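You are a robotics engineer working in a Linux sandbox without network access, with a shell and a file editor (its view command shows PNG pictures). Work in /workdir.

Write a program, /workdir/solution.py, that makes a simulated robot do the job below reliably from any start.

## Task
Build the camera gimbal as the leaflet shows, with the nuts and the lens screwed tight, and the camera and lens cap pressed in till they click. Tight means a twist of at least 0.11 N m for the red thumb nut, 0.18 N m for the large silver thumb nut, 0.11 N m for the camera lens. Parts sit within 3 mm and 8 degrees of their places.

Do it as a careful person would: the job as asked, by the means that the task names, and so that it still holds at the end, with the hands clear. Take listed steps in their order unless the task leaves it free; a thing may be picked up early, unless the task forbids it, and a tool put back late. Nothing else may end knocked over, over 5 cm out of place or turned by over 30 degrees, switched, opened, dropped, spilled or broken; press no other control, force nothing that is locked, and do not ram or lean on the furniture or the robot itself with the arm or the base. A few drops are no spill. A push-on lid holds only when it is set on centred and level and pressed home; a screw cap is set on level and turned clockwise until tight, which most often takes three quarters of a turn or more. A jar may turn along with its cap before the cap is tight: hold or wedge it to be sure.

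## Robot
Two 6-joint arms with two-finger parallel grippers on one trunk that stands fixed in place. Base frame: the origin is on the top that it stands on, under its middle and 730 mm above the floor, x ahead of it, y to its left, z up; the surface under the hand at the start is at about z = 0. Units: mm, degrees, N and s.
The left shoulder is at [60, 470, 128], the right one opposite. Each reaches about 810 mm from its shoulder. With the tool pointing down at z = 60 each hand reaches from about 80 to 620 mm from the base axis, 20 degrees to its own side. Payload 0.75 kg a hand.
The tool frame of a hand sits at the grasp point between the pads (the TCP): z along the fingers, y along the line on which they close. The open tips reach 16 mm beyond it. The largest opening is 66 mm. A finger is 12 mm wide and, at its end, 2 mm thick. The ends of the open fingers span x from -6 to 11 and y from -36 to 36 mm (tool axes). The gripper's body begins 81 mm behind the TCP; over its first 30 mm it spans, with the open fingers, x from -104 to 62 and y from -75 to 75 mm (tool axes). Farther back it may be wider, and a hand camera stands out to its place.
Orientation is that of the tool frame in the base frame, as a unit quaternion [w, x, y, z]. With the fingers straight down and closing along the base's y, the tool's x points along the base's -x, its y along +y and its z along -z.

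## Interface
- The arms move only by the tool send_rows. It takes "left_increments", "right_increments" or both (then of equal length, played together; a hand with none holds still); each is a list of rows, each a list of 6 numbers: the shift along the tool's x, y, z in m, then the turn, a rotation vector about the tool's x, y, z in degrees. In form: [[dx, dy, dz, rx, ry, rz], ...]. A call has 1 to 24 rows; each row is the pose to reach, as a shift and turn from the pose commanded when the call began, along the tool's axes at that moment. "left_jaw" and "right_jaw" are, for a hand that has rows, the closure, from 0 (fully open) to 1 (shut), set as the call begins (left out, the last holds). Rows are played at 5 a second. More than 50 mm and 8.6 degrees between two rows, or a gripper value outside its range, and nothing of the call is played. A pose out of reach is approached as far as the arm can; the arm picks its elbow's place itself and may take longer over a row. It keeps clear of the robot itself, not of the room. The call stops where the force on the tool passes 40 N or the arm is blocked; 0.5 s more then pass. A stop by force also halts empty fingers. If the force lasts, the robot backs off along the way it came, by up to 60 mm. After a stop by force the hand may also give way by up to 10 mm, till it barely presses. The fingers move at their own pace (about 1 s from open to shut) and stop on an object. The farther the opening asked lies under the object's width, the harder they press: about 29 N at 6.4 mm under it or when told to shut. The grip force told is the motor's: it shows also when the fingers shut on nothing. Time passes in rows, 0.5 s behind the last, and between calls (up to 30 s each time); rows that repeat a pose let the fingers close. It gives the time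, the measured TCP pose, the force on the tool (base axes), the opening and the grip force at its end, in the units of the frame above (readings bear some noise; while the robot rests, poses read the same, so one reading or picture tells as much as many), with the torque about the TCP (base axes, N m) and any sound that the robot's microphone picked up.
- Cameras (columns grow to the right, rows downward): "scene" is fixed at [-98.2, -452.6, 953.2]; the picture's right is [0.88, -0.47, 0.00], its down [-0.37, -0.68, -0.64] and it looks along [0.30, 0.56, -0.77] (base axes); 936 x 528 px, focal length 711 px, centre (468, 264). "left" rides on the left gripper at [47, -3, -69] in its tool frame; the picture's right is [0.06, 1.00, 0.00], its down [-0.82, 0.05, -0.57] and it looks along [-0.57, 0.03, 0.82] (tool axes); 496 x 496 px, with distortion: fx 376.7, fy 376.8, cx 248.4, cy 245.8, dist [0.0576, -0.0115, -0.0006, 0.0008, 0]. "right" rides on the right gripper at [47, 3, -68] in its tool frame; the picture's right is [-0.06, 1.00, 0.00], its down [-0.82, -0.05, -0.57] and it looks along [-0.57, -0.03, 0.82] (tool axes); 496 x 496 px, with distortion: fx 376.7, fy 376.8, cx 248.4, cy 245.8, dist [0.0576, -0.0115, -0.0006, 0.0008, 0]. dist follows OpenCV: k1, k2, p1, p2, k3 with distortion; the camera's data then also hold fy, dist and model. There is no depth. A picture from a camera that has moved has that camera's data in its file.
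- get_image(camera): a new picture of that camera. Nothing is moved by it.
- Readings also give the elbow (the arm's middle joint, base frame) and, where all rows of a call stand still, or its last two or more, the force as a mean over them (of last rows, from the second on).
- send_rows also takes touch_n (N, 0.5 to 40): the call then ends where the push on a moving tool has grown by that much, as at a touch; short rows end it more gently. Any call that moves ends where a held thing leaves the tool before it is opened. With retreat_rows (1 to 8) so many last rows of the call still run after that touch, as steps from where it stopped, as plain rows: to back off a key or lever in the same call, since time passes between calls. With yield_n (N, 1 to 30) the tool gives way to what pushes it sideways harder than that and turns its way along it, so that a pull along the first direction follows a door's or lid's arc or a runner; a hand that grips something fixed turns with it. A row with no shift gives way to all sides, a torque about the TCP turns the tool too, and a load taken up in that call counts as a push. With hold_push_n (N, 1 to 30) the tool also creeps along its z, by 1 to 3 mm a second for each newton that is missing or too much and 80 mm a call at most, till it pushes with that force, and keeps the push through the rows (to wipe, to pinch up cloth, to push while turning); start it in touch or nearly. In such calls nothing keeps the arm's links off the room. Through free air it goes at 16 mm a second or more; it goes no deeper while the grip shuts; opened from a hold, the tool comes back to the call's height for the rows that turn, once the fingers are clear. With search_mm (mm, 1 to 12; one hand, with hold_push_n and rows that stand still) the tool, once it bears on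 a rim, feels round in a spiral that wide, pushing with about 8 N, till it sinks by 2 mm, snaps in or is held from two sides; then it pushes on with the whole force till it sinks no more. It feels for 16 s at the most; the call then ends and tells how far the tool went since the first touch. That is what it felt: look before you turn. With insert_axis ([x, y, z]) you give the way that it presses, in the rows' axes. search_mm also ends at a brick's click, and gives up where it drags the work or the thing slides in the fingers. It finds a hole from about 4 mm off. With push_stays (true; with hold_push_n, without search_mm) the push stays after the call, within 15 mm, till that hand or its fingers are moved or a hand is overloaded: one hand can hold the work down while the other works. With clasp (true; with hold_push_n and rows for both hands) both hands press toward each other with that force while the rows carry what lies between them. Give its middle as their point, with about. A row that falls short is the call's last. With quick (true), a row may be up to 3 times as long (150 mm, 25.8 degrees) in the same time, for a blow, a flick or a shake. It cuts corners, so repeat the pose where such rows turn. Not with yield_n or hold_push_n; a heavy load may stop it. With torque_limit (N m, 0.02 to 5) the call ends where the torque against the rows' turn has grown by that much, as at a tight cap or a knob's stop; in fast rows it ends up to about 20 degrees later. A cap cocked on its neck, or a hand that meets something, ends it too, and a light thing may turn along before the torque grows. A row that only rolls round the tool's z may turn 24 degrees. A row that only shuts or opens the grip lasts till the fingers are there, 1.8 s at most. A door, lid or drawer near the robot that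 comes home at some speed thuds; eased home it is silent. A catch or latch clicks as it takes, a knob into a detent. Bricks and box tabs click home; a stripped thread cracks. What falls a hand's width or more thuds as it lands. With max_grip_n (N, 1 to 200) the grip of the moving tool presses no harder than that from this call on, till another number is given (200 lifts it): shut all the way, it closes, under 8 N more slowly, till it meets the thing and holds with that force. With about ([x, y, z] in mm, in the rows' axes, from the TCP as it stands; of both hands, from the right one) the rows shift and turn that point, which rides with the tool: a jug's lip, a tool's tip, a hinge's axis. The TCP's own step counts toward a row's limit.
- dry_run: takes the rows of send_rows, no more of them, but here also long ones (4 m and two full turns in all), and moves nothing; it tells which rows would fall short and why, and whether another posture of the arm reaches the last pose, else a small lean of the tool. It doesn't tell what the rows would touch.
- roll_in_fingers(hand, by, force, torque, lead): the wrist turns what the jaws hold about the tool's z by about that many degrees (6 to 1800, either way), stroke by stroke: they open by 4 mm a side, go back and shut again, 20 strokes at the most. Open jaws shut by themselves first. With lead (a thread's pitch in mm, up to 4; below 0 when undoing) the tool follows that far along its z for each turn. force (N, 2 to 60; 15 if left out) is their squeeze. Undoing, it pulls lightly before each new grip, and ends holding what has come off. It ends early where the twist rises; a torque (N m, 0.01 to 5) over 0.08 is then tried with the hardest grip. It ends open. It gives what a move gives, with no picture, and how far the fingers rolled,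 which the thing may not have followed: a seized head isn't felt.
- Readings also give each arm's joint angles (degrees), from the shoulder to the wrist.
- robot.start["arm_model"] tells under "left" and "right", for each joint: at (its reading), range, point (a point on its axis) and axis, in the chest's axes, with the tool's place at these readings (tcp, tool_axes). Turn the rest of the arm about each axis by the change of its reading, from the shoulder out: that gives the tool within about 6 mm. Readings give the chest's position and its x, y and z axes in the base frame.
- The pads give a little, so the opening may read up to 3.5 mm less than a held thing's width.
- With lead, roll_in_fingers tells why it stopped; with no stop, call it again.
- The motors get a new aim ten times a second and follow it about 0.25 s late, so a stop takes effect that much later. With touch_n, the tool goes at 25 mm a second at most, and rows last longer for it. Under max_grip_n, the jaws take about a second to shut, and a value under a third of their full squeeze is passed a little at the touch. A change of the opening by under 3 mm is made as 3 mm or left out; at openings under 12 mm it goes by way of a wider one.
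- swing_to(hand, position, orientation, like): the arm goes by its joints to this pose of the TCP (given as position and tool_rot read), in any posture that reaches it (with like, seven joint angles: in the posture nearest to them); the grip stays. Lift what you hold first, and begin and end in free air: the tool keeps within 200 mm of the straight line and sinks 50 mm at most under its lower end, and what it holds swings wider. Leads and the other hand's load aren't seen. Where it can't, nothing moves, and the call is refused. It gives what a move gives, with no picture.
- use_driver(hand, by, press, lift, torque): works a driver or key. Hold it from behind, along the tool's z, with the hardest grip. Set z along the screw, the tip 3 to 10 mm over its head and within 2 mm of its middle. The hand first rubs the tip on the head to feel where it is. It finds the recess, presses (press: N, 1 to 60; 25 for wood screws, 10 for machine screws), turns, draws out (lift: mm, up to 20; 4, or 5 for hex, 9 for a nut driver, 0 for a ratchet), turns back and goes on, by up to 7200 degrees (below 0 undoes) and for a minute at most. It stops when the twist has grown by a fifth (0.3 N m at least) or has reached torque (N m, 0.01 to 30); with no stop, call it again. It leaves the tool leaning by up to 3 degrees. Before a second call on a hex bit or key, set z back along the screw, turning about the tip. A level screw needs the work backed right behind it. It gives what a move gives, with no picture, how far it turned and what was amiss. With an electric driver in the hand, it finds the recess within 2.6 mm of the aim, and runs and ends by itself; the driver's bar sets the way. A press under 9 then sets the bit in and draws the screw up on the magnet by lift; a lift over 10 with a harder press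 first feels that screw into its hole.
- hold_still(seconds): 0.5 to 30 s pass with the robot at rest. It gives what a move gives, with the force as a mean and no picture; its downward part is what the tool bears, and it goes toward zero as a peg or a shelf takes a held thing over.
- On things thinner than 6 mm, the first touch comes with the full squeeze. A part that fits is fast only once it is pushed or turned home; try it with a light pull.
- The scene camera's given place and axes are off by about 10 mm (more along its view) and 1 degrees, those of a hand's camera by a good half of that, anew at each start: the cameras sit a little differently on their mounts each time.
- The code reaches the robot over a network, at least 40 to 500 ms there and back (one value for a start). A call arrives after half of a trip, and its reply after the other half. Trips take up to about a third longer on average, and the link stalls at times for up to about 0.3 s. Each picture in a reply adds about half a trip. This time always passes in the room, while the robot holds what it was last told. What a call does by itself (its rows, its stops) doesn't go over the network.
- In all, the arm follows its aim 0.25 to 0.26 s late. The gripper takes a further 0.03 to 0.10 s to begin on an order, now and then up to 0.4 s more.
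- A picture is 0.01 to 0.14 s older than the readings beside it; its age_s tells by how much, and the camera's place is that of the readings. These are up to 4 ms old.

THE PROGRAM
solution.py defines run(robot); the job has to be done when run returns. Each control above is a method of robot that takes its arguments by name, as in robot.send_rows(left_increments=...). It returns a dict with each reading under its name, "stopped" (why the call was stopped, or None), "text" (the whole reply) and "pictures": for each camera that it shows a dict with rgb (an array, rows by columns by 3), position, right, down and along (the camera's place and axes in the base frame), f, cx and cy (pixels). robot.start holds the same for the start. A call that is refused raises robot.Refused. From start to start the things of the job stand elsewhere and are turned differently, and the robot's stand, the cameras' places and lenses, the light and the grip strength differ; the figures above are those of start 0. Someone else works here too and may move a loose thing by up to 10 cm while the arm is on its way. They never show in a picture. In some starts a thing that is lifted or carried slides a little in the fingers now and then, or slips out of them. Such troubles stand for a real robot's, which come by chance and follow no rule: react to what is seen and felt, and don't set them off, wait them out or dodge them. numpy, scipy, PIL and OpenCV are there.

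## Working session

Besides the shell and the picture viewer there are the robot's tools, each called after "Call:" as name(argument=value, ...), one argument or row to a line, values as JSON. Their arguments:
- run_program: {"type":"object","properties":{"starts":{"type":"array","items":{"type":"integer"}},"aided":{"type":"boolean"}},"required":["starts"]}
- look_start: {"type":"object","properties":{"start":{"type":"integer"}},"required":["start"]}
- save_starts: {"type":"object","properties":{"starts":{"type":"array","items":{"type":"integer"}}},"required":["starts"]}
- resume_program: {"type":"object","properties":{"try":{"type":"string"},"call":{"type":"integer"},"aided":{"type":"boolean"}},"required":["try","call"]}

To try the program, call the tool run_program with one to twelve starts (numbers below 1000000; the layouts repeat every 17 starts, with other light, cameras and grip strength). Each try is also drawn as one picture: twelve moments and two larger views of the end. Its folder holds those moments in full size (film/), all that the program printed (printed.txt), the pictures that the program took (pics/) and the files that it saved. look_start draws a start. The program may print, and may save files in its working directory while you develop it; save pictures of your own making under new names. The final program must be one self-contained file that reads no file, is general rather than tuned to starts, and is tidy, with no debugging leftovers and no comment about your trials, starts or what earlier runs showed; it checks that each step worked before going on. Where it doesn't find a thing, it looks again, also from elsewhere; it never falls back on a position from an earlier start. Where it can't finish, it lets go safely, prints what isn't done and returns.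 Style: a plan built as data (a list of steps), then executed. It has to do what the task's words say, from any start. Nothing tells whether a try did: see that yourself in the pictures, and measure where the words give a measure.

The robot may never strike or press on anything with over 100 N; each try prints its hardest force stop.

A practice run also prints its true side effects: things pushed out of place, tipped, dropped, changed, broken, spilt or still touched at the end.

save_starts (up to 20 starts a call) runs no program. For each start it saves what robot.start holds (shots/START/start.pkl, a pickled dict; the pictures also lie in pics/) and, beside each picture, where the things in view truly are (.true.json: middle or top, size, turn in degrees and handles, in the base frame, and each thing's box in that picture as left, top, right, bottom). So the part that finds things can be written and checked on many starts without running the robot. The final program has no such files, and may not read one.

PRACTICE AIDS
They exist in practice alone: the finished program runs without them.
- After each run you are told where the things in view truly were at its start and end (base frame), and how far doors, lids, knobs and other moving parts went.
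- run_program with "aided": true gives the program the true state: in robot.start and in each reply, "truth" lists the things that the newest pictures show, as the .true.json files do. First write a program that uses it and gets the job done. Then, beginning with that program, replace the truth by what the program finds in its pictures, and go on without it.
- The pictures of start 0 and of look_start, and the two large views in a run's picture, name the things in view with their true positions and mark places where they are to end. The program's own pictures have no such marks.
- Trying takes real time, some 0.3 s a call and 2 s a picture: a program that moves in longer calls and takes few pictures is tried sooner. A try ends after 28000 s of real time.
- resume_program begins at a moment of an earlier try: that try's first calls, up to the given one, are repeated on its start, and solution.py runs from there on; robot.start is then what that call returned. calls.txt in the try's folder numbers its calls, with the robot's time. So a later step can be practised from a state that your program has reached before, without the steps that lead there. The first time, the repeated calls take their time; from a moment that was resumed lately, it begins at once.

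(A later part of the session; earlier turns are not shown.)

Call:
run_program(
  starts=[112,113,114,115,116,117,118,119,120,121,122,123],
)

```text
start 112: the program ran to its end; ended at 3079 s after 1774 calls; force stops 0; side effects: none; picture: runs/057_start112/film.png
truly, at the start (base frame, mm): gimbal mounting plate middle [330.0, 97.0, 24.0], turned -25.0 degrees; tall blue damper middle [247.0, 199.0, 8.0], turned -41.0 degrees; short white damper middle [272.0, 247.0, 6.0], turned 169.0 degrees; tall blue damper middle [339.0, 479.0, 8.0], turned 7.0 degrees; short white damper middle [153.0, 58.0, 6.0], turned 142.0 degrees; tall blue damper middle [177.0, 308.0, 8.0], turned 56.0 degrees; short white damper middle [313.0, 310.0, 6.0], turned -23.0 degrees; tall blue damper middle [199.0, 425.0, 8.0], turned -137.0 degrees; short white damper middle [124.0, 266.0, 6.0], turned 136.0 degrees; floating plate middle [407.0, 337.0, 20.0], turned -85.0 degrees; pan motor middle [113.0, -65.0, 10.0], turned -145.0 degrees; gimbal yoke middle [96.0, -137.0, 33.0], turned 164.0 degrees; red thumb nut middle [429.0, -31.0, 6.0], turned 39.0 degrees; red thumb nut middle [88.0, 124.0, 6.0], turned -40.0 degrees; red thumb nut middle [421.0, 239.0, 6.0], turned -39.0 degrees; red thumb nut middle [269.0, 366.0, 6.0], turned -137.0 degrees
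truly, at the end (base frame, mm): gimbal mounting plate middle [319.0, 179.0, 24.0], turned 14.0 degrees; short white damper middle [266.0, 202.0, 32.0], turned 91.0 degrees; short white damper middle [355.0, 225.0, 32.0], turned -64.0 degrees; floating plate middle [320.0, 179.0, 42.0], turned 14.0 degrees; pan motor middle [319.0, 178.0, 36.0], turned -31.0 degrees; gimbal yoke middle [319.0, 179.0, 79.0], turned -166.0 degrees; red thumb nut middle [355.0, 225.0, 44.0], turned 29.0 degrees; red thumb nut middle [283.0, 133.0, 44.0], turned 12.0 degrees; red thumb nut middle [266.0, 203.0, 44.0], turned -2.0 degrees; red thumb nut middle [373.0, 155.0, 44.0], turned 169.0 degrees; survey camera middle [319.0, 179.0, 98.0], turned -167.0 degrees; camera lens middle [319.0, 179.0, 129.0], turned 152.0 degrees; lens cap middle [319.0, 179.0, 142.0], turned -67.0 degrees; propeller blade middle [305.0, -504.0, 67.0], turned 90.0 degrees; spinner cap middle [305.0, -600.0, 94.0], turned -90.0 degrees; hub plate middle [305.0, -600.0, 80.0], turned -90.0 degrees
set out the mounting plate: parts have been moved
put on the red thumb nut 2: the red thumb nut has shifted in the fingers
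put on the lens: the lens has shifted in the fingers
The gimbal is built.

start 113: the program ran to its end; ended at 2650 s after 1597 calls; force stops 0; side effects: none; picture: runs/057_start113/film.png
truly, at the start (base frame, mm): gimbal mounting plate middle [403.0, 173.0, 24.0], turned 94.0 degrees; tall blue damper middle [122.0, 83.0, 8.0], turned -24.0 degrees; tall blue damper middle [224.0, 356.0, 8.0], turned 128.0 degrees; short white damper middle [268.0, 207.0, 6.0], turned -30.0 degrees; tall blue damper middle [276.0, 260.0, 8.0], turned 132.0 degrees; short white damper middle [245.0, 127.0, 6.0], turned 100.0 degrees; tall blue damper middle [155.0, 172.0, 8.0], turned 159.0 degrees; short white damper middle [199.0, 216.0, 6.0], turned -72.0 degrees; floating plate middle [407.0, 365.0, 20.0], turned -95.0 degrees; pan motor middle [133.0, -78.0, 10.0], turned 108.0 degrees; gimbal yoke middle [76.0, 159.0, 33.0], turned 163.0 degrees; red thumb nut middle [300.0, 157.0, 6.0], turned -81.0 degrees; red thumb nut middle [121.0, 4.0, 6.0], turned 119.0 degrees; red thumb nut middle [217.0, 425.0, 6.0], turned -34.0 degrees; red thumb nut middle [230.0, 271.0, 6.0], turned -5.0 degrees; large silver thumb nut middle [213.0, -274.0, 7.0], turned 153.0 degrees
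truly, at the end (base frame, mm): gimbal mounting plate middle [324.0, 363.0, 24.0], turned 99.0 degrees; short white damper middle [282.0, 403.0, 32.0], turned -3.0 degrees; short white damper middle [295.0, 313.0, 32.0], turned -43.0 degrees; floating plate middle [323.0, 364.0, 42.0], turned -81.0 degrees; pan motor middle [323.0, 364.0, 36.0], turned 126.0 degrees; gimbal yoke middle [323.0, 364.0, 79.0], turned 99.0 degrees; red thumb nut middle [281.0, 403.0, 44.0], turned -75.0 degrees; red thumb nut middle [367.0, 323.0, 44.0], turned -137.0 degrees; red thumb nut middle [295.0, 312.0, 44.0], turned -83.0 degrees; red thumb nut middle [352.0, 414.0, 44.0], turned 9.0 degrees; survey camera middle [323.0, 364.0, 98.0], turned 99.0 degrees; camera lens middle [323.0, 364.0, 129.0], turned 24.0 degrees; lens cap middle [323.0, 364.0, 142.0], turned -134.0 degrees; propeller blade middle [305.0, -504.0, 67.0], turned 90.0 degrees; spinner cap middle [305.0, -600.0, 94.0], turned -90.0 degrees; hub plate middle [305.0, -600.0, 80.0], turned -90.0 degrees
The gimbal is built.

start 114: the program ran to its end; ended at 2794 s after 1767 calls; force stops 0; side effects: none; picture: runs/057_start114/film.png
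truly, at the start (base frame, mm): gimbal mounting plate middle [447.0, 10.0, 24.0], turned 4.0 degrees; tall blue damper middle [508.0, 378.0, 8.0], turned 33.0 degrees; short white damper middle [303.0, 196.0, 6.0], turned -88.0 degrees; tall blue damper middle [415.0, 120.0, 8.0], turned -43.0 degrees; short white damper middle [222.0, 501.0, 6.0], turned 73.0 degrees; tall blue damper middle [252.0, 291.0, 8.0], turned 176.0 degrees; short white damper middle [332.0, 140.0, 6.0], turned 123.0 degrees; tall blue damper middle [231.0, 105.0, 8.0], turned -171.0 degrees; short white damper middle [310.0, 445.0, 6.0], turned 23.0 degrees; floating plate middle [395.0, 269.0, 20.0], turned -79.0 degrees; pan motor middle [300.0, -11.0, 10.0], turned 155.0 degrees; gimbal yoke middle [240.0, -108.0, 33.0], turned 127.0 degrees; red thumb nut middle [189.0, 126.0, 6.0], turned -114.0 degrees; red thumb nut middle [200.0, 350.0, 6.0], turned -29.0 degrees; red thumb nut middle [179.0, 171.0, 6.0], turned -169.0 degrees; red thumb nut middle [260.0, 340.0, 6.0], turned 33.0 degrees
truly, at the end (base frame, mm): gimbal mounting plate middle [349.0, 389.0, 24.0], turned 73.0 degrees; short white damper middle [327.0, 443.0, 32.0], turned -55.0 degrees; short white damper middle [301.0, 356.0, 32.0], turned 140.0 degrees; floating plate middle [348.0, 389.0, 42.0], turned -107.0 degrees; pan motor middle [348.0, 389.0, 36.0], turned -162.0 degrees; gimbal yoke middle [348.0, 389.0, 79.0], turned -108.0 degrees; red thumb nut middle [396.0, 422.0, 44.0], turned -83.0 degrees; red thumb nut middle [369.0, 334.0, 44.0], turned 21.0 degrees; red thumb nut middle [328.0, 443.0, 44.0], turned -151.0 degrees; red thumb nut middle [301.0, 355.0, 44.0], turned -5.0 degrees; survey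 camera middle [348.0, 389.0, 98.0], turned 72.0 degrees; camera lens middle [348.0, 389.0, 129.0], turned 68.0 degrees; lens cap middle [348.0, 389.0, 143.0], turned 94.0 degrees; propeller blade middle [355.0, -554.0, 67.0], turned 90.0 degrees; cracked propeller blade middle [264.0, -468.0, 5.0], turned -87.0 degrees; red scrap tray middle [470.0, -430.0, 11.0], turned -90.0 degrees
set out the mounting plate: parts have been moved
tighten the silver thumb nut: row 1 steps farther than a row can; nothing moved
tighten the silver thumb nut: row 1 steps farther than a row can; nothing moved
tighten the silver thumb nut: row 1 steps farther than a row can; nothing moved
put on the lens: the fingers missed the lens
The gimbal is built.

start 115: the program ran to its end; ended at 2891 s after 1712 calls; force stops 0; side effects: none; picture: runs/057_start115/film.png
truly, at the start (base frame, mm): gimbal mounting plate middle [376.0, 136.0, 24.0], turned -99.0 degrees; tall blue damper middle [509.0, 167.0, 8.0], turned -159.0 degrees; short white damper middle [243.0, 99.0, 6.0], turned -46.0 degrees; tall blue damper middle [428.0, -48.0, 8.0], turned 91.0 degrees; short white damper middle [376.0, 242.0, 6.0], turned -149.0 degrees; tall blue damper middle [105.0, 242.0, 8.0], turned -121.0 degrees; short white damper middle [467.0, 140.0, 6.0], turned -159.0 degrees; tall blue damper middle [317.0, 342.0, 8.0], turned 152.0 degrees; short white damper middle [240.0, 354.0, 6.0], turned -140.0 degrees; floating plate middle [462.0, 280.0, 20.0], turned -90.0 degrees; pan motor middle [346.0, -204.0, 10.0], turned -86.0 degrees; gimbal yoke middle [296.0, -72.0, 33.0], turned 57.0 degrees; red thumb nut middle [186.0, 127.0, 6.0], turned 135.0 degrees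; red thumb nut middle [193.0, 57.0, 6.0], turned -41.0 degrees; red thumb nut middle [341.0, 24.0, 6.0], turned -54.0 degrees; red thumb nut middle [159.0, 309.0, 6.0], turned 48.0 degrees
truly, at the end (base frame, mm): gimbal mounting plate middle [370.0, 370.0, 24.0], turned -79.0 degrees; tall blue damper middle [344.0, 318.0, 14.0], turned -173.0 degrees; tall blue damper middle [414.0, 332.0, 14.0], turned 158.0 degrees; short white damper middle [327.0, 408.0, 32.0], turned -128.0 degrees; short white damper middle [414.0, 332.0, 32.0], turned -93.0 degrees; short white damper middle [344.0, 319.0, 32.0], turned -134.0 degrees; floating plate middle [370.0, 370.0, 42.0], turned -79.0 degrees; pan motor middle [370.0, 370.0, 36.0], turned 35.0 degrees; gimbal yoke middle [371.0, 370.0, 79.0], turned 101.0 degrees; red thumb nut middle [326.0, 408.0, 44.0], turned 169.0 degrees; red thumb nut middle [397.0, 422.0, 44.0], turned -2.0 degrees; red thumb nut middle [415.0, 332.0, 44.0], turned -17.0 degrees; red thumb nut middle [344.0, 318.0, 44.0], turned 139.0 degrees; large silver thumb nut middle [370.0, 370.0, 58.0], turned 80.0 degrees; survey camera middle [371.0, 370.0, 98.0], turned -79.0 degrees; camera lens middle [371.0, 370.0, 129.0], turned -167.0 degrees
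set out the mounting plate: parts have been moved
put on the lens: the lens has shifted in the fingers
The gimbal is built.

start 116: the program ran to its end; ended at 2887 s after 1701 calls; force stops 0; side effects: none; picture: runs/057_start116/film.png
truly, at the start (base frame, mm): gimbal mounting plate middle [397.0, -38.0, 24.0], turned 66.0 degrees; tall blue damper middle [167.0, 234.0, 8.0], turned 136.0 degrees; short white damper middle [288.0, -87.0, 6.0], turned 127.0 degrees; tall blue damper middle [508.0, 73.0, 8.0], turned 35.0 degrees; short white damper middle [162.0, 285.0, 6.0], turned 59.0 degrees; tall blue damper middle [266.0, 356.0, 8.0], turned 43.0 degrees; short white damper middle [260.0, 86.0, 6.0], turned 25.0 degrees; tall blue damper middle [536.0, 306.0, 8.0], turned 95.0 degrees; short white damper middle [301.0, -36.0, 6.0], turned -90.0 degrees; floating plate middle [433.0, 177.0, 20.0], turned 88.0 degrees; pan motor middle [456.0, -242.0, 10.0], turned 94.0 degrees; gimbal yoke middle [377.0, 81.0, 33.0], turned -2.0 degrees; red thumb nut middle [285.0, 129.0, 6.0], turned 130.0 degrees; red thumb nut middle [501.0, 14.0, 6.0], turned -166.0 degrees; red thumb nut middle [352.0, 236.0, 6.0], turned -152.0 degrees; red thumb nut middle [73.0, 137.0, 6.0], turned 9.0 degrees
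truly, at the end (base frame, mm): gimbal mounting plate middle [370.0, 362.0, 24.0], turned 59.0 degrees; short white damper middle [378.0, 305.0, 32.0], turned -173.0 degrees; short white damper middle [424.0, 383.0, 32.0], turned -165.0 degrees; short white damper middle [363.0, 419.0, 32.0], turned 84.0 degrees; short white damper middle [316.0, 341.0, 32.0], turned -52.0 degrees; floating plate middle [370.0, 362.0, 42.0], turned 59.0 degrees; pan motor middle [370.0, 362.0, 36.0], turned 174.0 degrees; gimbal yoke middle [370.0, 362.0, 79.0], turned 59.0 degrees; red thumb nut middle [425.0, 383.0, 44.0], turned 150.0 degrees; red thumb nut middle [378.0, 304.0, 44.0], turned -64.0 degrees; red thumb nut middle [363.0, 420.0, 44.0], turned -150.0 degrees; red thumb nut middle [316.0, 341.0, 44.0], turned 96.0 degrees; survey camera middle [370.0, 362.0, 98.0], turned -121.0 degrees; camera lens middle [370.0, 362.0, 129.0], turned 146.0 degrees; lens cap middle [370.0, 362.0, 142.0], turned 48.0 degrees; propeller blade middle [355.0, -604.0, 67.0], turned 90.0 degrees
The gimbal is built.

start 117: the program ran to its end; ended at 3070 s after 1784 calls; force stops 0; side effects: none; picture: runs/057_start117/film.png
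truly, at the start (base frame, mm): gimbal mounting plate middle [128.0, 267.0, 24.0], turned -92.0 degrees; tall blue damper middle [451.0, 131.0, 8.0], turned 7.0 degrees; short white damper middle [301.0, 140.0, 6.0], turned 20.0 degrees; tall blue damper middle [128.0, 22.0, 8.0], turned -112.0 degrees; short white damper middle [436.0, 54.0, 6.0], turned -77.0 degrees; tall blue damper middle [102.0, 85.0, 8.0], turned 17.0 degrees; short white damper middle [414.0, 216.0, 6.0], turned 147.0 degrees; short white damper middle [320.0, 451.0, 6.0], turned -120.0 degrees; floating plate middle [439.0, 357.0, 20.0], turned -52.0 degrees; pan motor middle [354.0, -135.0, 10.0], turned -127.0 degrees; gimbal yoke middle [115.0, -132.0, 33.0], turned -84.0 degrees; red thumb nut middle [502.0, 162.0, 6.0], turned 44.0 degrees; red thumb nut middle [322.0, 78.0, 6.0], turned 20.0 degrees; red thumb nut middle [402.0, 116.0, 6.0], turned 58.0 degrees; red thumb nut middle [180.0, -24.0, 6.0], turned 20.0 degrees; large silver thumb nut middle [239.0, -291.0, 7.0], turned 28.0 degrees
truly, at the end (base frame, mm): gimbal mounting plate middle [281.0, 240.0, 24.0], turned 18.0 degrees; tall blue damper middle [226.0, 260.0, 14.0], turned 51.0 degrees; short white damper middle [249.0, 192.0, 32.0], turned 18.0 degrees; tall blue damper middle [336.0, 221.0, 14.0], turned -24.0 degrees; short white damper middle [313.0, 289.0, 32.0], turned -52.0 degrees; tall blue damper middle [249.0, 192.0, 14.0], turned 48.0 degrees; short white damper middle [227.0, 260.0, 32.0], turned 132.0 degrees; short white damper middle [336.0, 221.0, 32.0], turned -159.0 degrees; floating plate middle [281.0, 241.0, 42.0], turned -162.0 degrees; pan motor middle [281.0, 241.0, 36.0], turned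 -39.0 degrees; gimbal yoke middle [281.0, 240.0, 79.0], turned 19.0 degrees; red thumb nut middle [336.0, 221.0, 44.0], turned -8.0 degrees; red thumb nut middle [249.0, 192.0, 44.0], turned -7.0 degrees; red thumb nut middle [226.0, 260.0, 44.0], turned 27.0 degrees; red thumb nut middle [314.0, 289.0, 44.0], turned 73.0 degrees; large silver thumb nut middle [281.0, 241.0, 58.0], turned 108.0 degrees
The gimbal is built.

start 118: the program ran to its end; ended at 3141 s after 1813 calls; force stops 0; side effects: none; picture: runs/057_start118/film.png
truly, at the start (base frame, mm): gimbal mounting plate middle [339.0, 41.0, 24.0], turned -106.0 degrees; tall blue damper middle [147.0, -6.0, 8.0], turned 16.0 degrees; short white damper middle [287.0, 267.0, 6.0], turned -33.0 degrees; tall blue damper middle [278.0, -70.0, 8.0], turned -68.0 degrees; short white damper middle [123.0, 87.0, 6.0], turned 161.0 degrees; tall blue damper middle [295.0, 366.0, 8.0], turned 3.0 degrees; short white damper middle [181.0, 126.0, 6.0], turned -116.0 degrees; tall blue damper middle [205.0, 86.0, 8.0], turned -163.0 degrees; short white damper middle [347.0, 288.0, 6.0], turned -42.0 degrees; floating plate middle [458.0, 235.0, 20.0], turned -92.0 degrees; pan motor middle [317.0, -217.0, 10.0], turned 153.0 degrees; gimbal yoke middle [413.0, -173.0, 33.0], turned 151.0 degrees; red thumb nut middle [262.0, 186.0, 6.0], turned 157.0 degrees; red thumb nut middle [221.0, 266.0, 6.0], turned 147.0 degrees; red thumb nut middle [447.0, 17.0, 6.0], turned 54.0 degrees; red thumb nut middle [359.0, 150.0, 6.0], turned -64.0 degrees
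truly, at the end (base frame, mm): gimbal mounting plate middle [374.0, 368.0, 24.0], turned -17.0 degrees; short white damper middle [319.0, 347.0, 32.0], turned -20.0 degrees; short white damper middle [406.0, 320.0, 32.0], turned -63.0 degrees; floating plate middle [373.0, 368.0, 42.0], turned -17.0 degrees; pan motor middle [374.0, 368.0, 36.0], turned -115.0 degrees; gimbal yoke middle [373.0, 368.0, 79.0], turned -18.0 degrees; red thumb nut middle [319.0, 347.0, 44.0], turned 161.0 degrees; red thumb nut middle [340.0, 416.0, 44.0], turned 163.0 degrees; red thumb nut middle [428.0, 388.0, 44.0], turned 58.0 degrees; red thumb nut middle [407.0, 320.0, 44.0], turned -65.0 degrees; survey camera middle [373.0, 368.0, 98.0], turned -17.0 degrees; camera lens middle [373.0, 368.0, 129.0], turned -122.0 degrees; lens cap middle [373.0, 368.0, 142.0], turned -50.0 degrees; propeller blade middle [355.0, -604.0, 67.0], turned 90.0 degrees; cracked propeller blade middle [264.0, -518.0, 5.0], turned -87.0 degrees; red scrap tray middle [470.0, -480.0, 11.0], turned -90.0 degrees
set out the mounting plate: the floating plate could not be lifted
put on the floating plate: the floating plate has shifted in the fingers
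The gimbal is built.

start 119: the program ran to its end; ended at 3117 s after 1664 calls; force stops 0; side effects: none; picture: runs/057_start119/film.png
truly, at the start (base frame, mm): gimbal mounting plate middle [267.0, 248.0, 24.0], turned 96.0 degrees; tall blue damper middle [299.0, 5.0, 8.0], turned 125.0 degrees; short white damper middle [357.0, 322.0, 6.0], turned 93.0 degrees; tall blue damper middle [224.0, -6.0, 8.0], turned -95.0 degrees; short white damper middle [136.0, 360.0, 6.0], turned -109.0 degrees; tall blue damper middle [351.0, -31.0, 8.0], turned 71.0 degrees; short white damper middle [375.0, 135.0, 6.0], turned 172.0 degrees; tall blue damper middle [431.0, 83.0, 8.0], turned 125.0 degrees; short white damper middle [343.0, 415.0, 6.0], turned 126.0 degrees; floating plate middle [462.0, 280.0, 20.0], turned -90.0 degrees; pan motor middle [479.0, 11.0, 10.0], turned -144.0 degrees; gimbal yoke middle [360.0, -121.0, 33.0], turned 138.0 degrees; red thumb nut middle [300.0, 380.0, 6.0], turned 64.0 degrees; red thumb nut middle [400.0, 28.0, 6.0], turned -59.0 degrees; red thumb nut middle [405.0, -34.0, 6.0], turned 101.0 degrees; red thumb nut middle [468.0, 411.0, 6.0], turned -3.0 degrees
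truly, at the end (base frame, mm): gimbal mounting plate middle [259.0, 211.0, 24.0], turned 100.0 degrees; short white damper middle [216.0, 250.0, 32.0], turned 63.0 degrees; short white damper middle [301.0, 172.0, 32.0], turned -47.0 degrees; short white damper middle [231.0, 160.0, 32.0], turned 161.0 degrees; tall blue damper middle [231.0, 160.0, 14.0], turned 119.0 degrees; floating plate middle [258.0, 210.0, 42.0], turned -80.0 degrees; pan motor middle [258.0, 210.0, 36.0], turned 124.0 degrees; gimbal yoke middle [258.0, 210.0, 79.0], turned -81.0 degrees; red thumb nut middle [215.0, 250.0, 44.0], turned 8.0 degrees; red thumb nut middle [231.0, 160.0, 44.0], turned -102.0 degrees; red thumb nut middle [302.0, 172.0, 44.0], turned 74.0 degrees; red thumb nut middle [286.0, 263.0, 44.0], turned -62.0 degrees; survey camera middle [258.0, 210.0, 98.0], turned -81.0 degrees; camera lens middle [258.0, 210.0, 129.0], turned -71.0 degrees; lens cap middle [258.0, 210.0, 143.0], turned -24.0 degrees; propeller blade middle [355.0, -554.0, 67.0], turned 90.0 degrees
set out the mounting plate: the left hand was stopped on its way: stopped in row 3 (left hand): the held thing left the tool; the commanded pose is now the measured one
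put on the floating plate: the floating plate won't go on
put on the pan motor: the pan motor is not where it was
put on the camera: the camera could not be lifted
The gimbal is built.

start 120: the program ran to its end; ended at 2604 s after 1644 calls; force stops 0; side effects: none; picture: runs/057_start120/film.png
truly, at the start (base frame, mm): gimbal mounting plate middle [328.0, 62.0, 24.0], turned 13.0 degrees; short white damper middle [361.0, 154.0, 6.0], turned -96.0 degrees; tall blue damper middle [263.0, 195.0, 8.0], turned 4.0 degrees; short white damper middle [240.0, 322.0, 6.0], turned 174.0 degrees; tall blue damper middle [299.0, 289.0, 8.0], turned -147.0 degrees; short white damper middle [106.0, 218.0, 6.0], turned 13.0 degrees; tall blue damper middle [339.0, 383.0, 8.0], turned -157.0 degrees; short white damper middle [274.0, 395.0, 6.0], turned 126.0 degrees; floating plate middle [417.0, 267.0, 20.0], turned -85.0 degrees; pan motor middle [180.0, -293.0, 10.0], turned -89.0 degrees; gimbal yoke middle [235.0, -189.0, 33.0], turned -12.0 degrees; red thumb nut middle [212.0, 136.0, 6.0], turned 165.0 degrees; red thumb nut middle [220.0, -46.0, 6.0], turned -29.0 degrees; red thumb nut middle [150.0, 167.0, 6.0], turned -8.0 degrees; red thumb nut middle [214.0, 77.0, 6.0], turned 120.0 degrees; large silver thumb nut middle [380.0, -178.0, 7.0], turned 22.0 degrees
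truly, at the end (base frame, mm): gimbal mounting plate middle [377.0, 428.0, 24.0], turned 59.0 degrees; tall blue damper middle [384.0, 370.0, 14.0], turned -152.0 degrees; short white damper middle [369.0, 486.0, 32.0], turned -45.0 degrees; short white damper middle [430.0, 449.0, 32.0], turned -145.0 degrees; tall blue damper middle [322.0, 407.0, 14.0], turned -127.0 degrees; short white damper middle [384.0, 370.0, 32.0], turned 165.0 degrees; short white damper middle [322.0, 407.0, 32.0], turned 134.0 degrees; floating plate middle [377.0, 428.0, 42.0], turned 59.0 degrees; pan motor middle [377.0, 428.0, 36.0], turned -111.0 degrees; gimbal yoke middle [377.0, 428.0, 79.0], turned 59.0 degrees; red thumb nut middle [369.0, 486.0, 44.0], turned -157.0 degrees; red thumb nut middle [384.0, 370.0, 44.0], turned -12.0 degrees; red thumb nut middle [322.0, 407.0, 44.0], turned 41.0 degrees; red thumb nut middle [431.0, 449.0, 44.0], turned 163.0 degrees; survey camera middle [377.0, 428.0, 98.0], turned 58.0 degrees; camera lens middle [377.0, 428.0, 129.0], turned 7.0 degrees
The gimbal is built.

start 121: the program ran to its end; ended at 5916 s after 3911 calls; force stops 0; side effects: none; picture: runs/057_start121/film.png
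truly, at the start (base frame, mm): gimbal mounting plate middle [279.0, -20.0, 24.0], turned 140.0 degrees; tall blue damper middle [438.0, 136.0, 8.0], turned -17.0 degrees; short white damper middle [224.0, 280.0, 6.0], turned 76.0 degrees; tall blue damper middle [321.0, 200.0, 8.0], turned -145.0 degrees; short white damper middle [229.0, 230.0, 6.0], turned -54.0 degrees; tall blue damper middle [199.0, 343.0, 8.0], turned 150.0 degrees; short white damper middle [152.0, 159.0, 6.0], turned -164.0 degrees; tall blue damper middle [120.0, -43.0, 8.0], turned 146.0 degrees; short white damper middle [277.0, 264.0, 6.0], turned 49.0 degrees; floating plate middle [412.0, 230.0, 20.0], turned -90.0 degrees; pan motor middle [369.0, -160.0, 10.0], turned 167.0 degrees; gimbal yoke middle [139.0, -254.0, 33.0], turned 160.0 degrees; red thumb nut middle [114.0, 248.0, 6.0], turned 34.0 degrees; red thumb nut middle [299.0, 313.0, 6.0], turned -94.0 degrees; red thumb nut middle [502.0, 312.0, 6.0], turned 95.0 degrees; red thumb nut middle [302.0, 421.0, 6.0], turned -18.0 degrees
truly, at the end (base frame, mm): gimbal mounting plate middle [363.0, 378.0, 24.0], turned 177.0 degrees; tall blue damper middle [316.0, 345.0, 14.0], turned 31.0 degrees; short white damper middle [224.0, 280.0, 6.0], turned 76.0 degrees; short white damper middle [229.0, 230.0, 6.0], turned -54.0 degrees; tall blue damper middle [319.0, 417.0, 14.0], turned -106.0 degrees; short white damper middle [152.0, 159.0, 6.0], turned -164.0 degrees; tall blue damper middle [407.0, 339.0, 14.0], turned -37.0 degrees; short white damper middle [277.0, 264.0, 6.0], turned 49.0 degrees; floating plate middle [361.0, 190.0, 30.0], turned -65.0 degrees; pan motor middle [369.0, -160.0, 10.0], turned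 167.0 degrees; gimbal yoke middle [139.0, -254.0, 33.0], turned 160.0 degrees; red thumb nut middle [114.0, 248.0, 6.0], turned 34.0 degrees; red thumb nut middle [218.0, 127.0, 6.0], turned -174.0 degrees; red thumb nut middle [502.0, 312.0, 6.0], turned 95.0 degrees; red thumb nut middle [212.0, 384.0, 6.0], turned -11.0 degrees; large silver thumb nut middle [283.0, -280.0, 7.0], turned -91.0 degrees
set out the mounting plate: the left hand was stopped on its way: stopped in row 9 (left hand): the held thing left the tool; the commanded pose is now the measured one
set out the mounting plate: the red thumb nut is not where it was
put on the blue damper 1: the blue damper is not where it was
put on the blue damper 4: the blue damper is nowhere to be seen
put on the blue damper 4: the blue damper is nowhere to be seen
put on the blue damper 4: the blue damper is nowhere to be seen
put on the blue damper 4: the blue damper is nowhere to be seen
put on the blue damper 4: the blue damper is nowhere to be seen
put on the blue damper 4: the blue damper is nowhere to be seen
put on the blue damper 4: the blue damper is nowhere to be seen
put on the blue damper 4: the blue damper is nowhere to be seen
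put on the blue damper 4: the blue damper is nowhere to be seen
put on the blue damper 4: neither hand can move the blue damper
put on the blue damper 4: neither hand can move the blue damper
put on the blue damper 4: neither hand can move the blue damper
Not done: put on the blue damper 4; put on the floating plate; put on the white damper 1; put on the white damper 2; put on the white damper 3; put on the white damper 4; put on the red thumb nut 1; tighten the red thumb nut 1; put on the red thumb nut 2; tighten the red thumb nut 2; put on the red thumb nut 3; tighten the red thumb nut 3; put on the red thumb nut 4; tighten the red thumb nut 4; put on the pan motor; put on the yoke; put on the silver thumb nut; tighten the silver thumb nut; put on the camera; press the camera home; put on the lens; tighten the lens; put on the lens cap; press the lens cap home

start 122: the program ran to its end; ended at 2924 s after 1763 calls; force stops 0; side effects: none; picture: runs/057_start122/film.png
truly, at the start (base frame, mm): gimbal mounting plate middle [350.0, 19.0, 24.0], turned -94.0 degrees; tall blue damper middle [494.0, -9.0, 8.0], turned 154.0 degrees; short white damper middle [163.0, 270.0, 6.0], turned 40.0 degrees; tall blue damper middle [320.0, -128.0, 8.0], turned -109.0 degrees; short white damper middle [484.0, 379.0, 6.0], turned 56.0 degrees; tall blue damper middle [223.0, 129.0, 8.0], turned 108.0 degrees; short white damper middle [302.0, 235.0, 6.0], turned -93.0 degrees; tall blue damper middle [401.0, 148.0, 8.0], turned -64.0 degrees; short white damper middle [83.0, 245.0, 6.0], turned 153.0 degrees; floating plate middle [465.0, 242.0, 20.0], turned -94.0 degrees; pan motor middle [247.0, 70.0, 10.0], turned 104.0 degrees; gimbal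 yoke middle [206.0, -160.0, 33.0], turned -17.0 degrees; red thumb nut middle [436.0, 110.0, 6.0], turned -94.0 degrees; red thumb nut middle [451.0, -24.0, 6.0], turned 93.0 degrees; red thumb nut middle [261.0, 216.0, 6.0], turned -164.0 degrees; red thumb nut middle [368.0, 219.0, 6.0], turned 166.0 degrees
truly, at the end (base frame, mm): gimbal mounting plate middle [357.0, 348.0, 24.0], turned -66.0 degrees; tall blue damper middle [342.0, 292.0, 14.0], turned 71.0 degrees; short white damper middle [342.0, 292.0, 32.0], turned 128.0 degrees; tall blue damper middle [408.0, 321.0, 14.0], turned -76.0 degrees; tall blue damper middle [306.0, 376.0, 14.0], turned 128.0 degrees; short white damper middle [306.0, 376.0, 32.0], turned -105.0 degrees; short white damper middle [408.0, 321.0, 32.0], turned -36.0 degrees; floating plate middle [357.0, 348.0, 42.0], turned -66.0 degrees; pan motor middle [357.0, 348.0, 36.0], turned 118.0 degrees; gimbal yoke middle [357.0, 348.0, 79.0], turned 114.0 degrees; red thumb nut middle [342.0, 292.0, 44.0], turned -92.0 degrees; red thumb nut middle [408.0, 321.0, 44.0], turned 88.0 degrees; red thumb nut middle [305.0, 376.0, 44.0], turned -174.0 degrees; red thumb nut middle [371.0, 405.0, 44.0], turned 162.0 degrees; large silver thumb nut middle [357.0, 348.0, 58.0], turned -92.0 degrees; survey camera middle [357.0, 348.0, 98.0], turned 114.0 degrees
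The gimbal is built.

start 123: the program ran to its end; ended at 2851 s after 1742 calls; force stops 0; side effects: none; picture: runs/057_start123/film.png
truly, at the start (base frame, mm): gimbal mounting plate middle [377.0, -33.0, 24.0], turned 89.0 degrees; tall blue damper middle [218.0, 42.0, 8.0], turned 66.0 degrees; short white damper middle [440.0, 173.0, 6.0], turned -178.0 degrees; tall blue damper middle [286.0, -12.0, 8.0], turned -134.0 degrees; short white damper middle [157.0, 53.0, 6.0], turned 142.0 degrees; tall blue damper middle [280.0, 386.0, 8.0], turned -144.0 degrees; short white damper middle [251.0, 118.0, 6.0], turned -149.0 degrees; tall blue damper middle [132.0, 277.0, 8.0], turned 129.0 degrees; short white damper middle [393.0, 283.0, 6.0], turned -42.0 degrees; floating plate middle [351.0, 139.0, 20.0], turned 96.0 degrees; pan motor middle [76.0, -220.0, 10.0], turned -173.0 degrees; gimbal yoke middle [212.0, -134.0, 33.0], turned -48.0 degrees; red thumb nut middle [275.0, 432.0, 6.0], turned -136.0 degrees; red thumb nut middle [262.0, 321.0, 6.0], turned -106.0 degrees; red thumb nut middle [202.0, 305.0, 6.0], turned -141.0 degrees; red thumb nut middle [186.0, 197.0, 6.0], turned 30.0 degrees
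truly, at the end (base frame, mm): gimbal mounting plate middle [389.0, 387.0, 24.0], turned 56.0 degrees; short white damper middle [334.0, 370.0, 32.0], turned -101.0 degrees; short white damper middle [384.0, 445.0, 32.0], turned -7.0 degrees; floating plate middle [389.0, 387.0, 42.0], turned 56.0 degrees; pan motor middle [389.0, 387.0, 36.0], turned 123.0 degrees; gimbal yoke middle [389.0, 387.0, 79.0], turned 58.0 degrees; red thumb nut middle [393.0, 329.0, 44.0], turned 179.0 degrees; red thumb nut middle [444.0, 406.0, 44.0], turned -108.0 degrees; red thumb nut middle [333.0, 369.0, 44.0], turned -68.0 degrees; red thumb nut middle [384.0, 446.0, 44.0], turned 61.0 degrees; survey camera middle [389.0, 387.0, 98.0], turned 58.0 degrees; camera lens middle [389.0, 387.0, 129.0], turned -103.0 degrees; lens cap middle [389.0, 387.0, 142.0], turned 42.0 degrees; red scrap tray middle [420.0, -480.0, 11.0], turned -90.0 degrees; propeller blade middle [305.0, -604.0, 67.0], turned 90.0 degrees; cracked propeller blade middle [214.0, -518.0, 5.0], turned -87.0 degrees
set out the mounting plate: parts have been moved
The gimbal is built.
```

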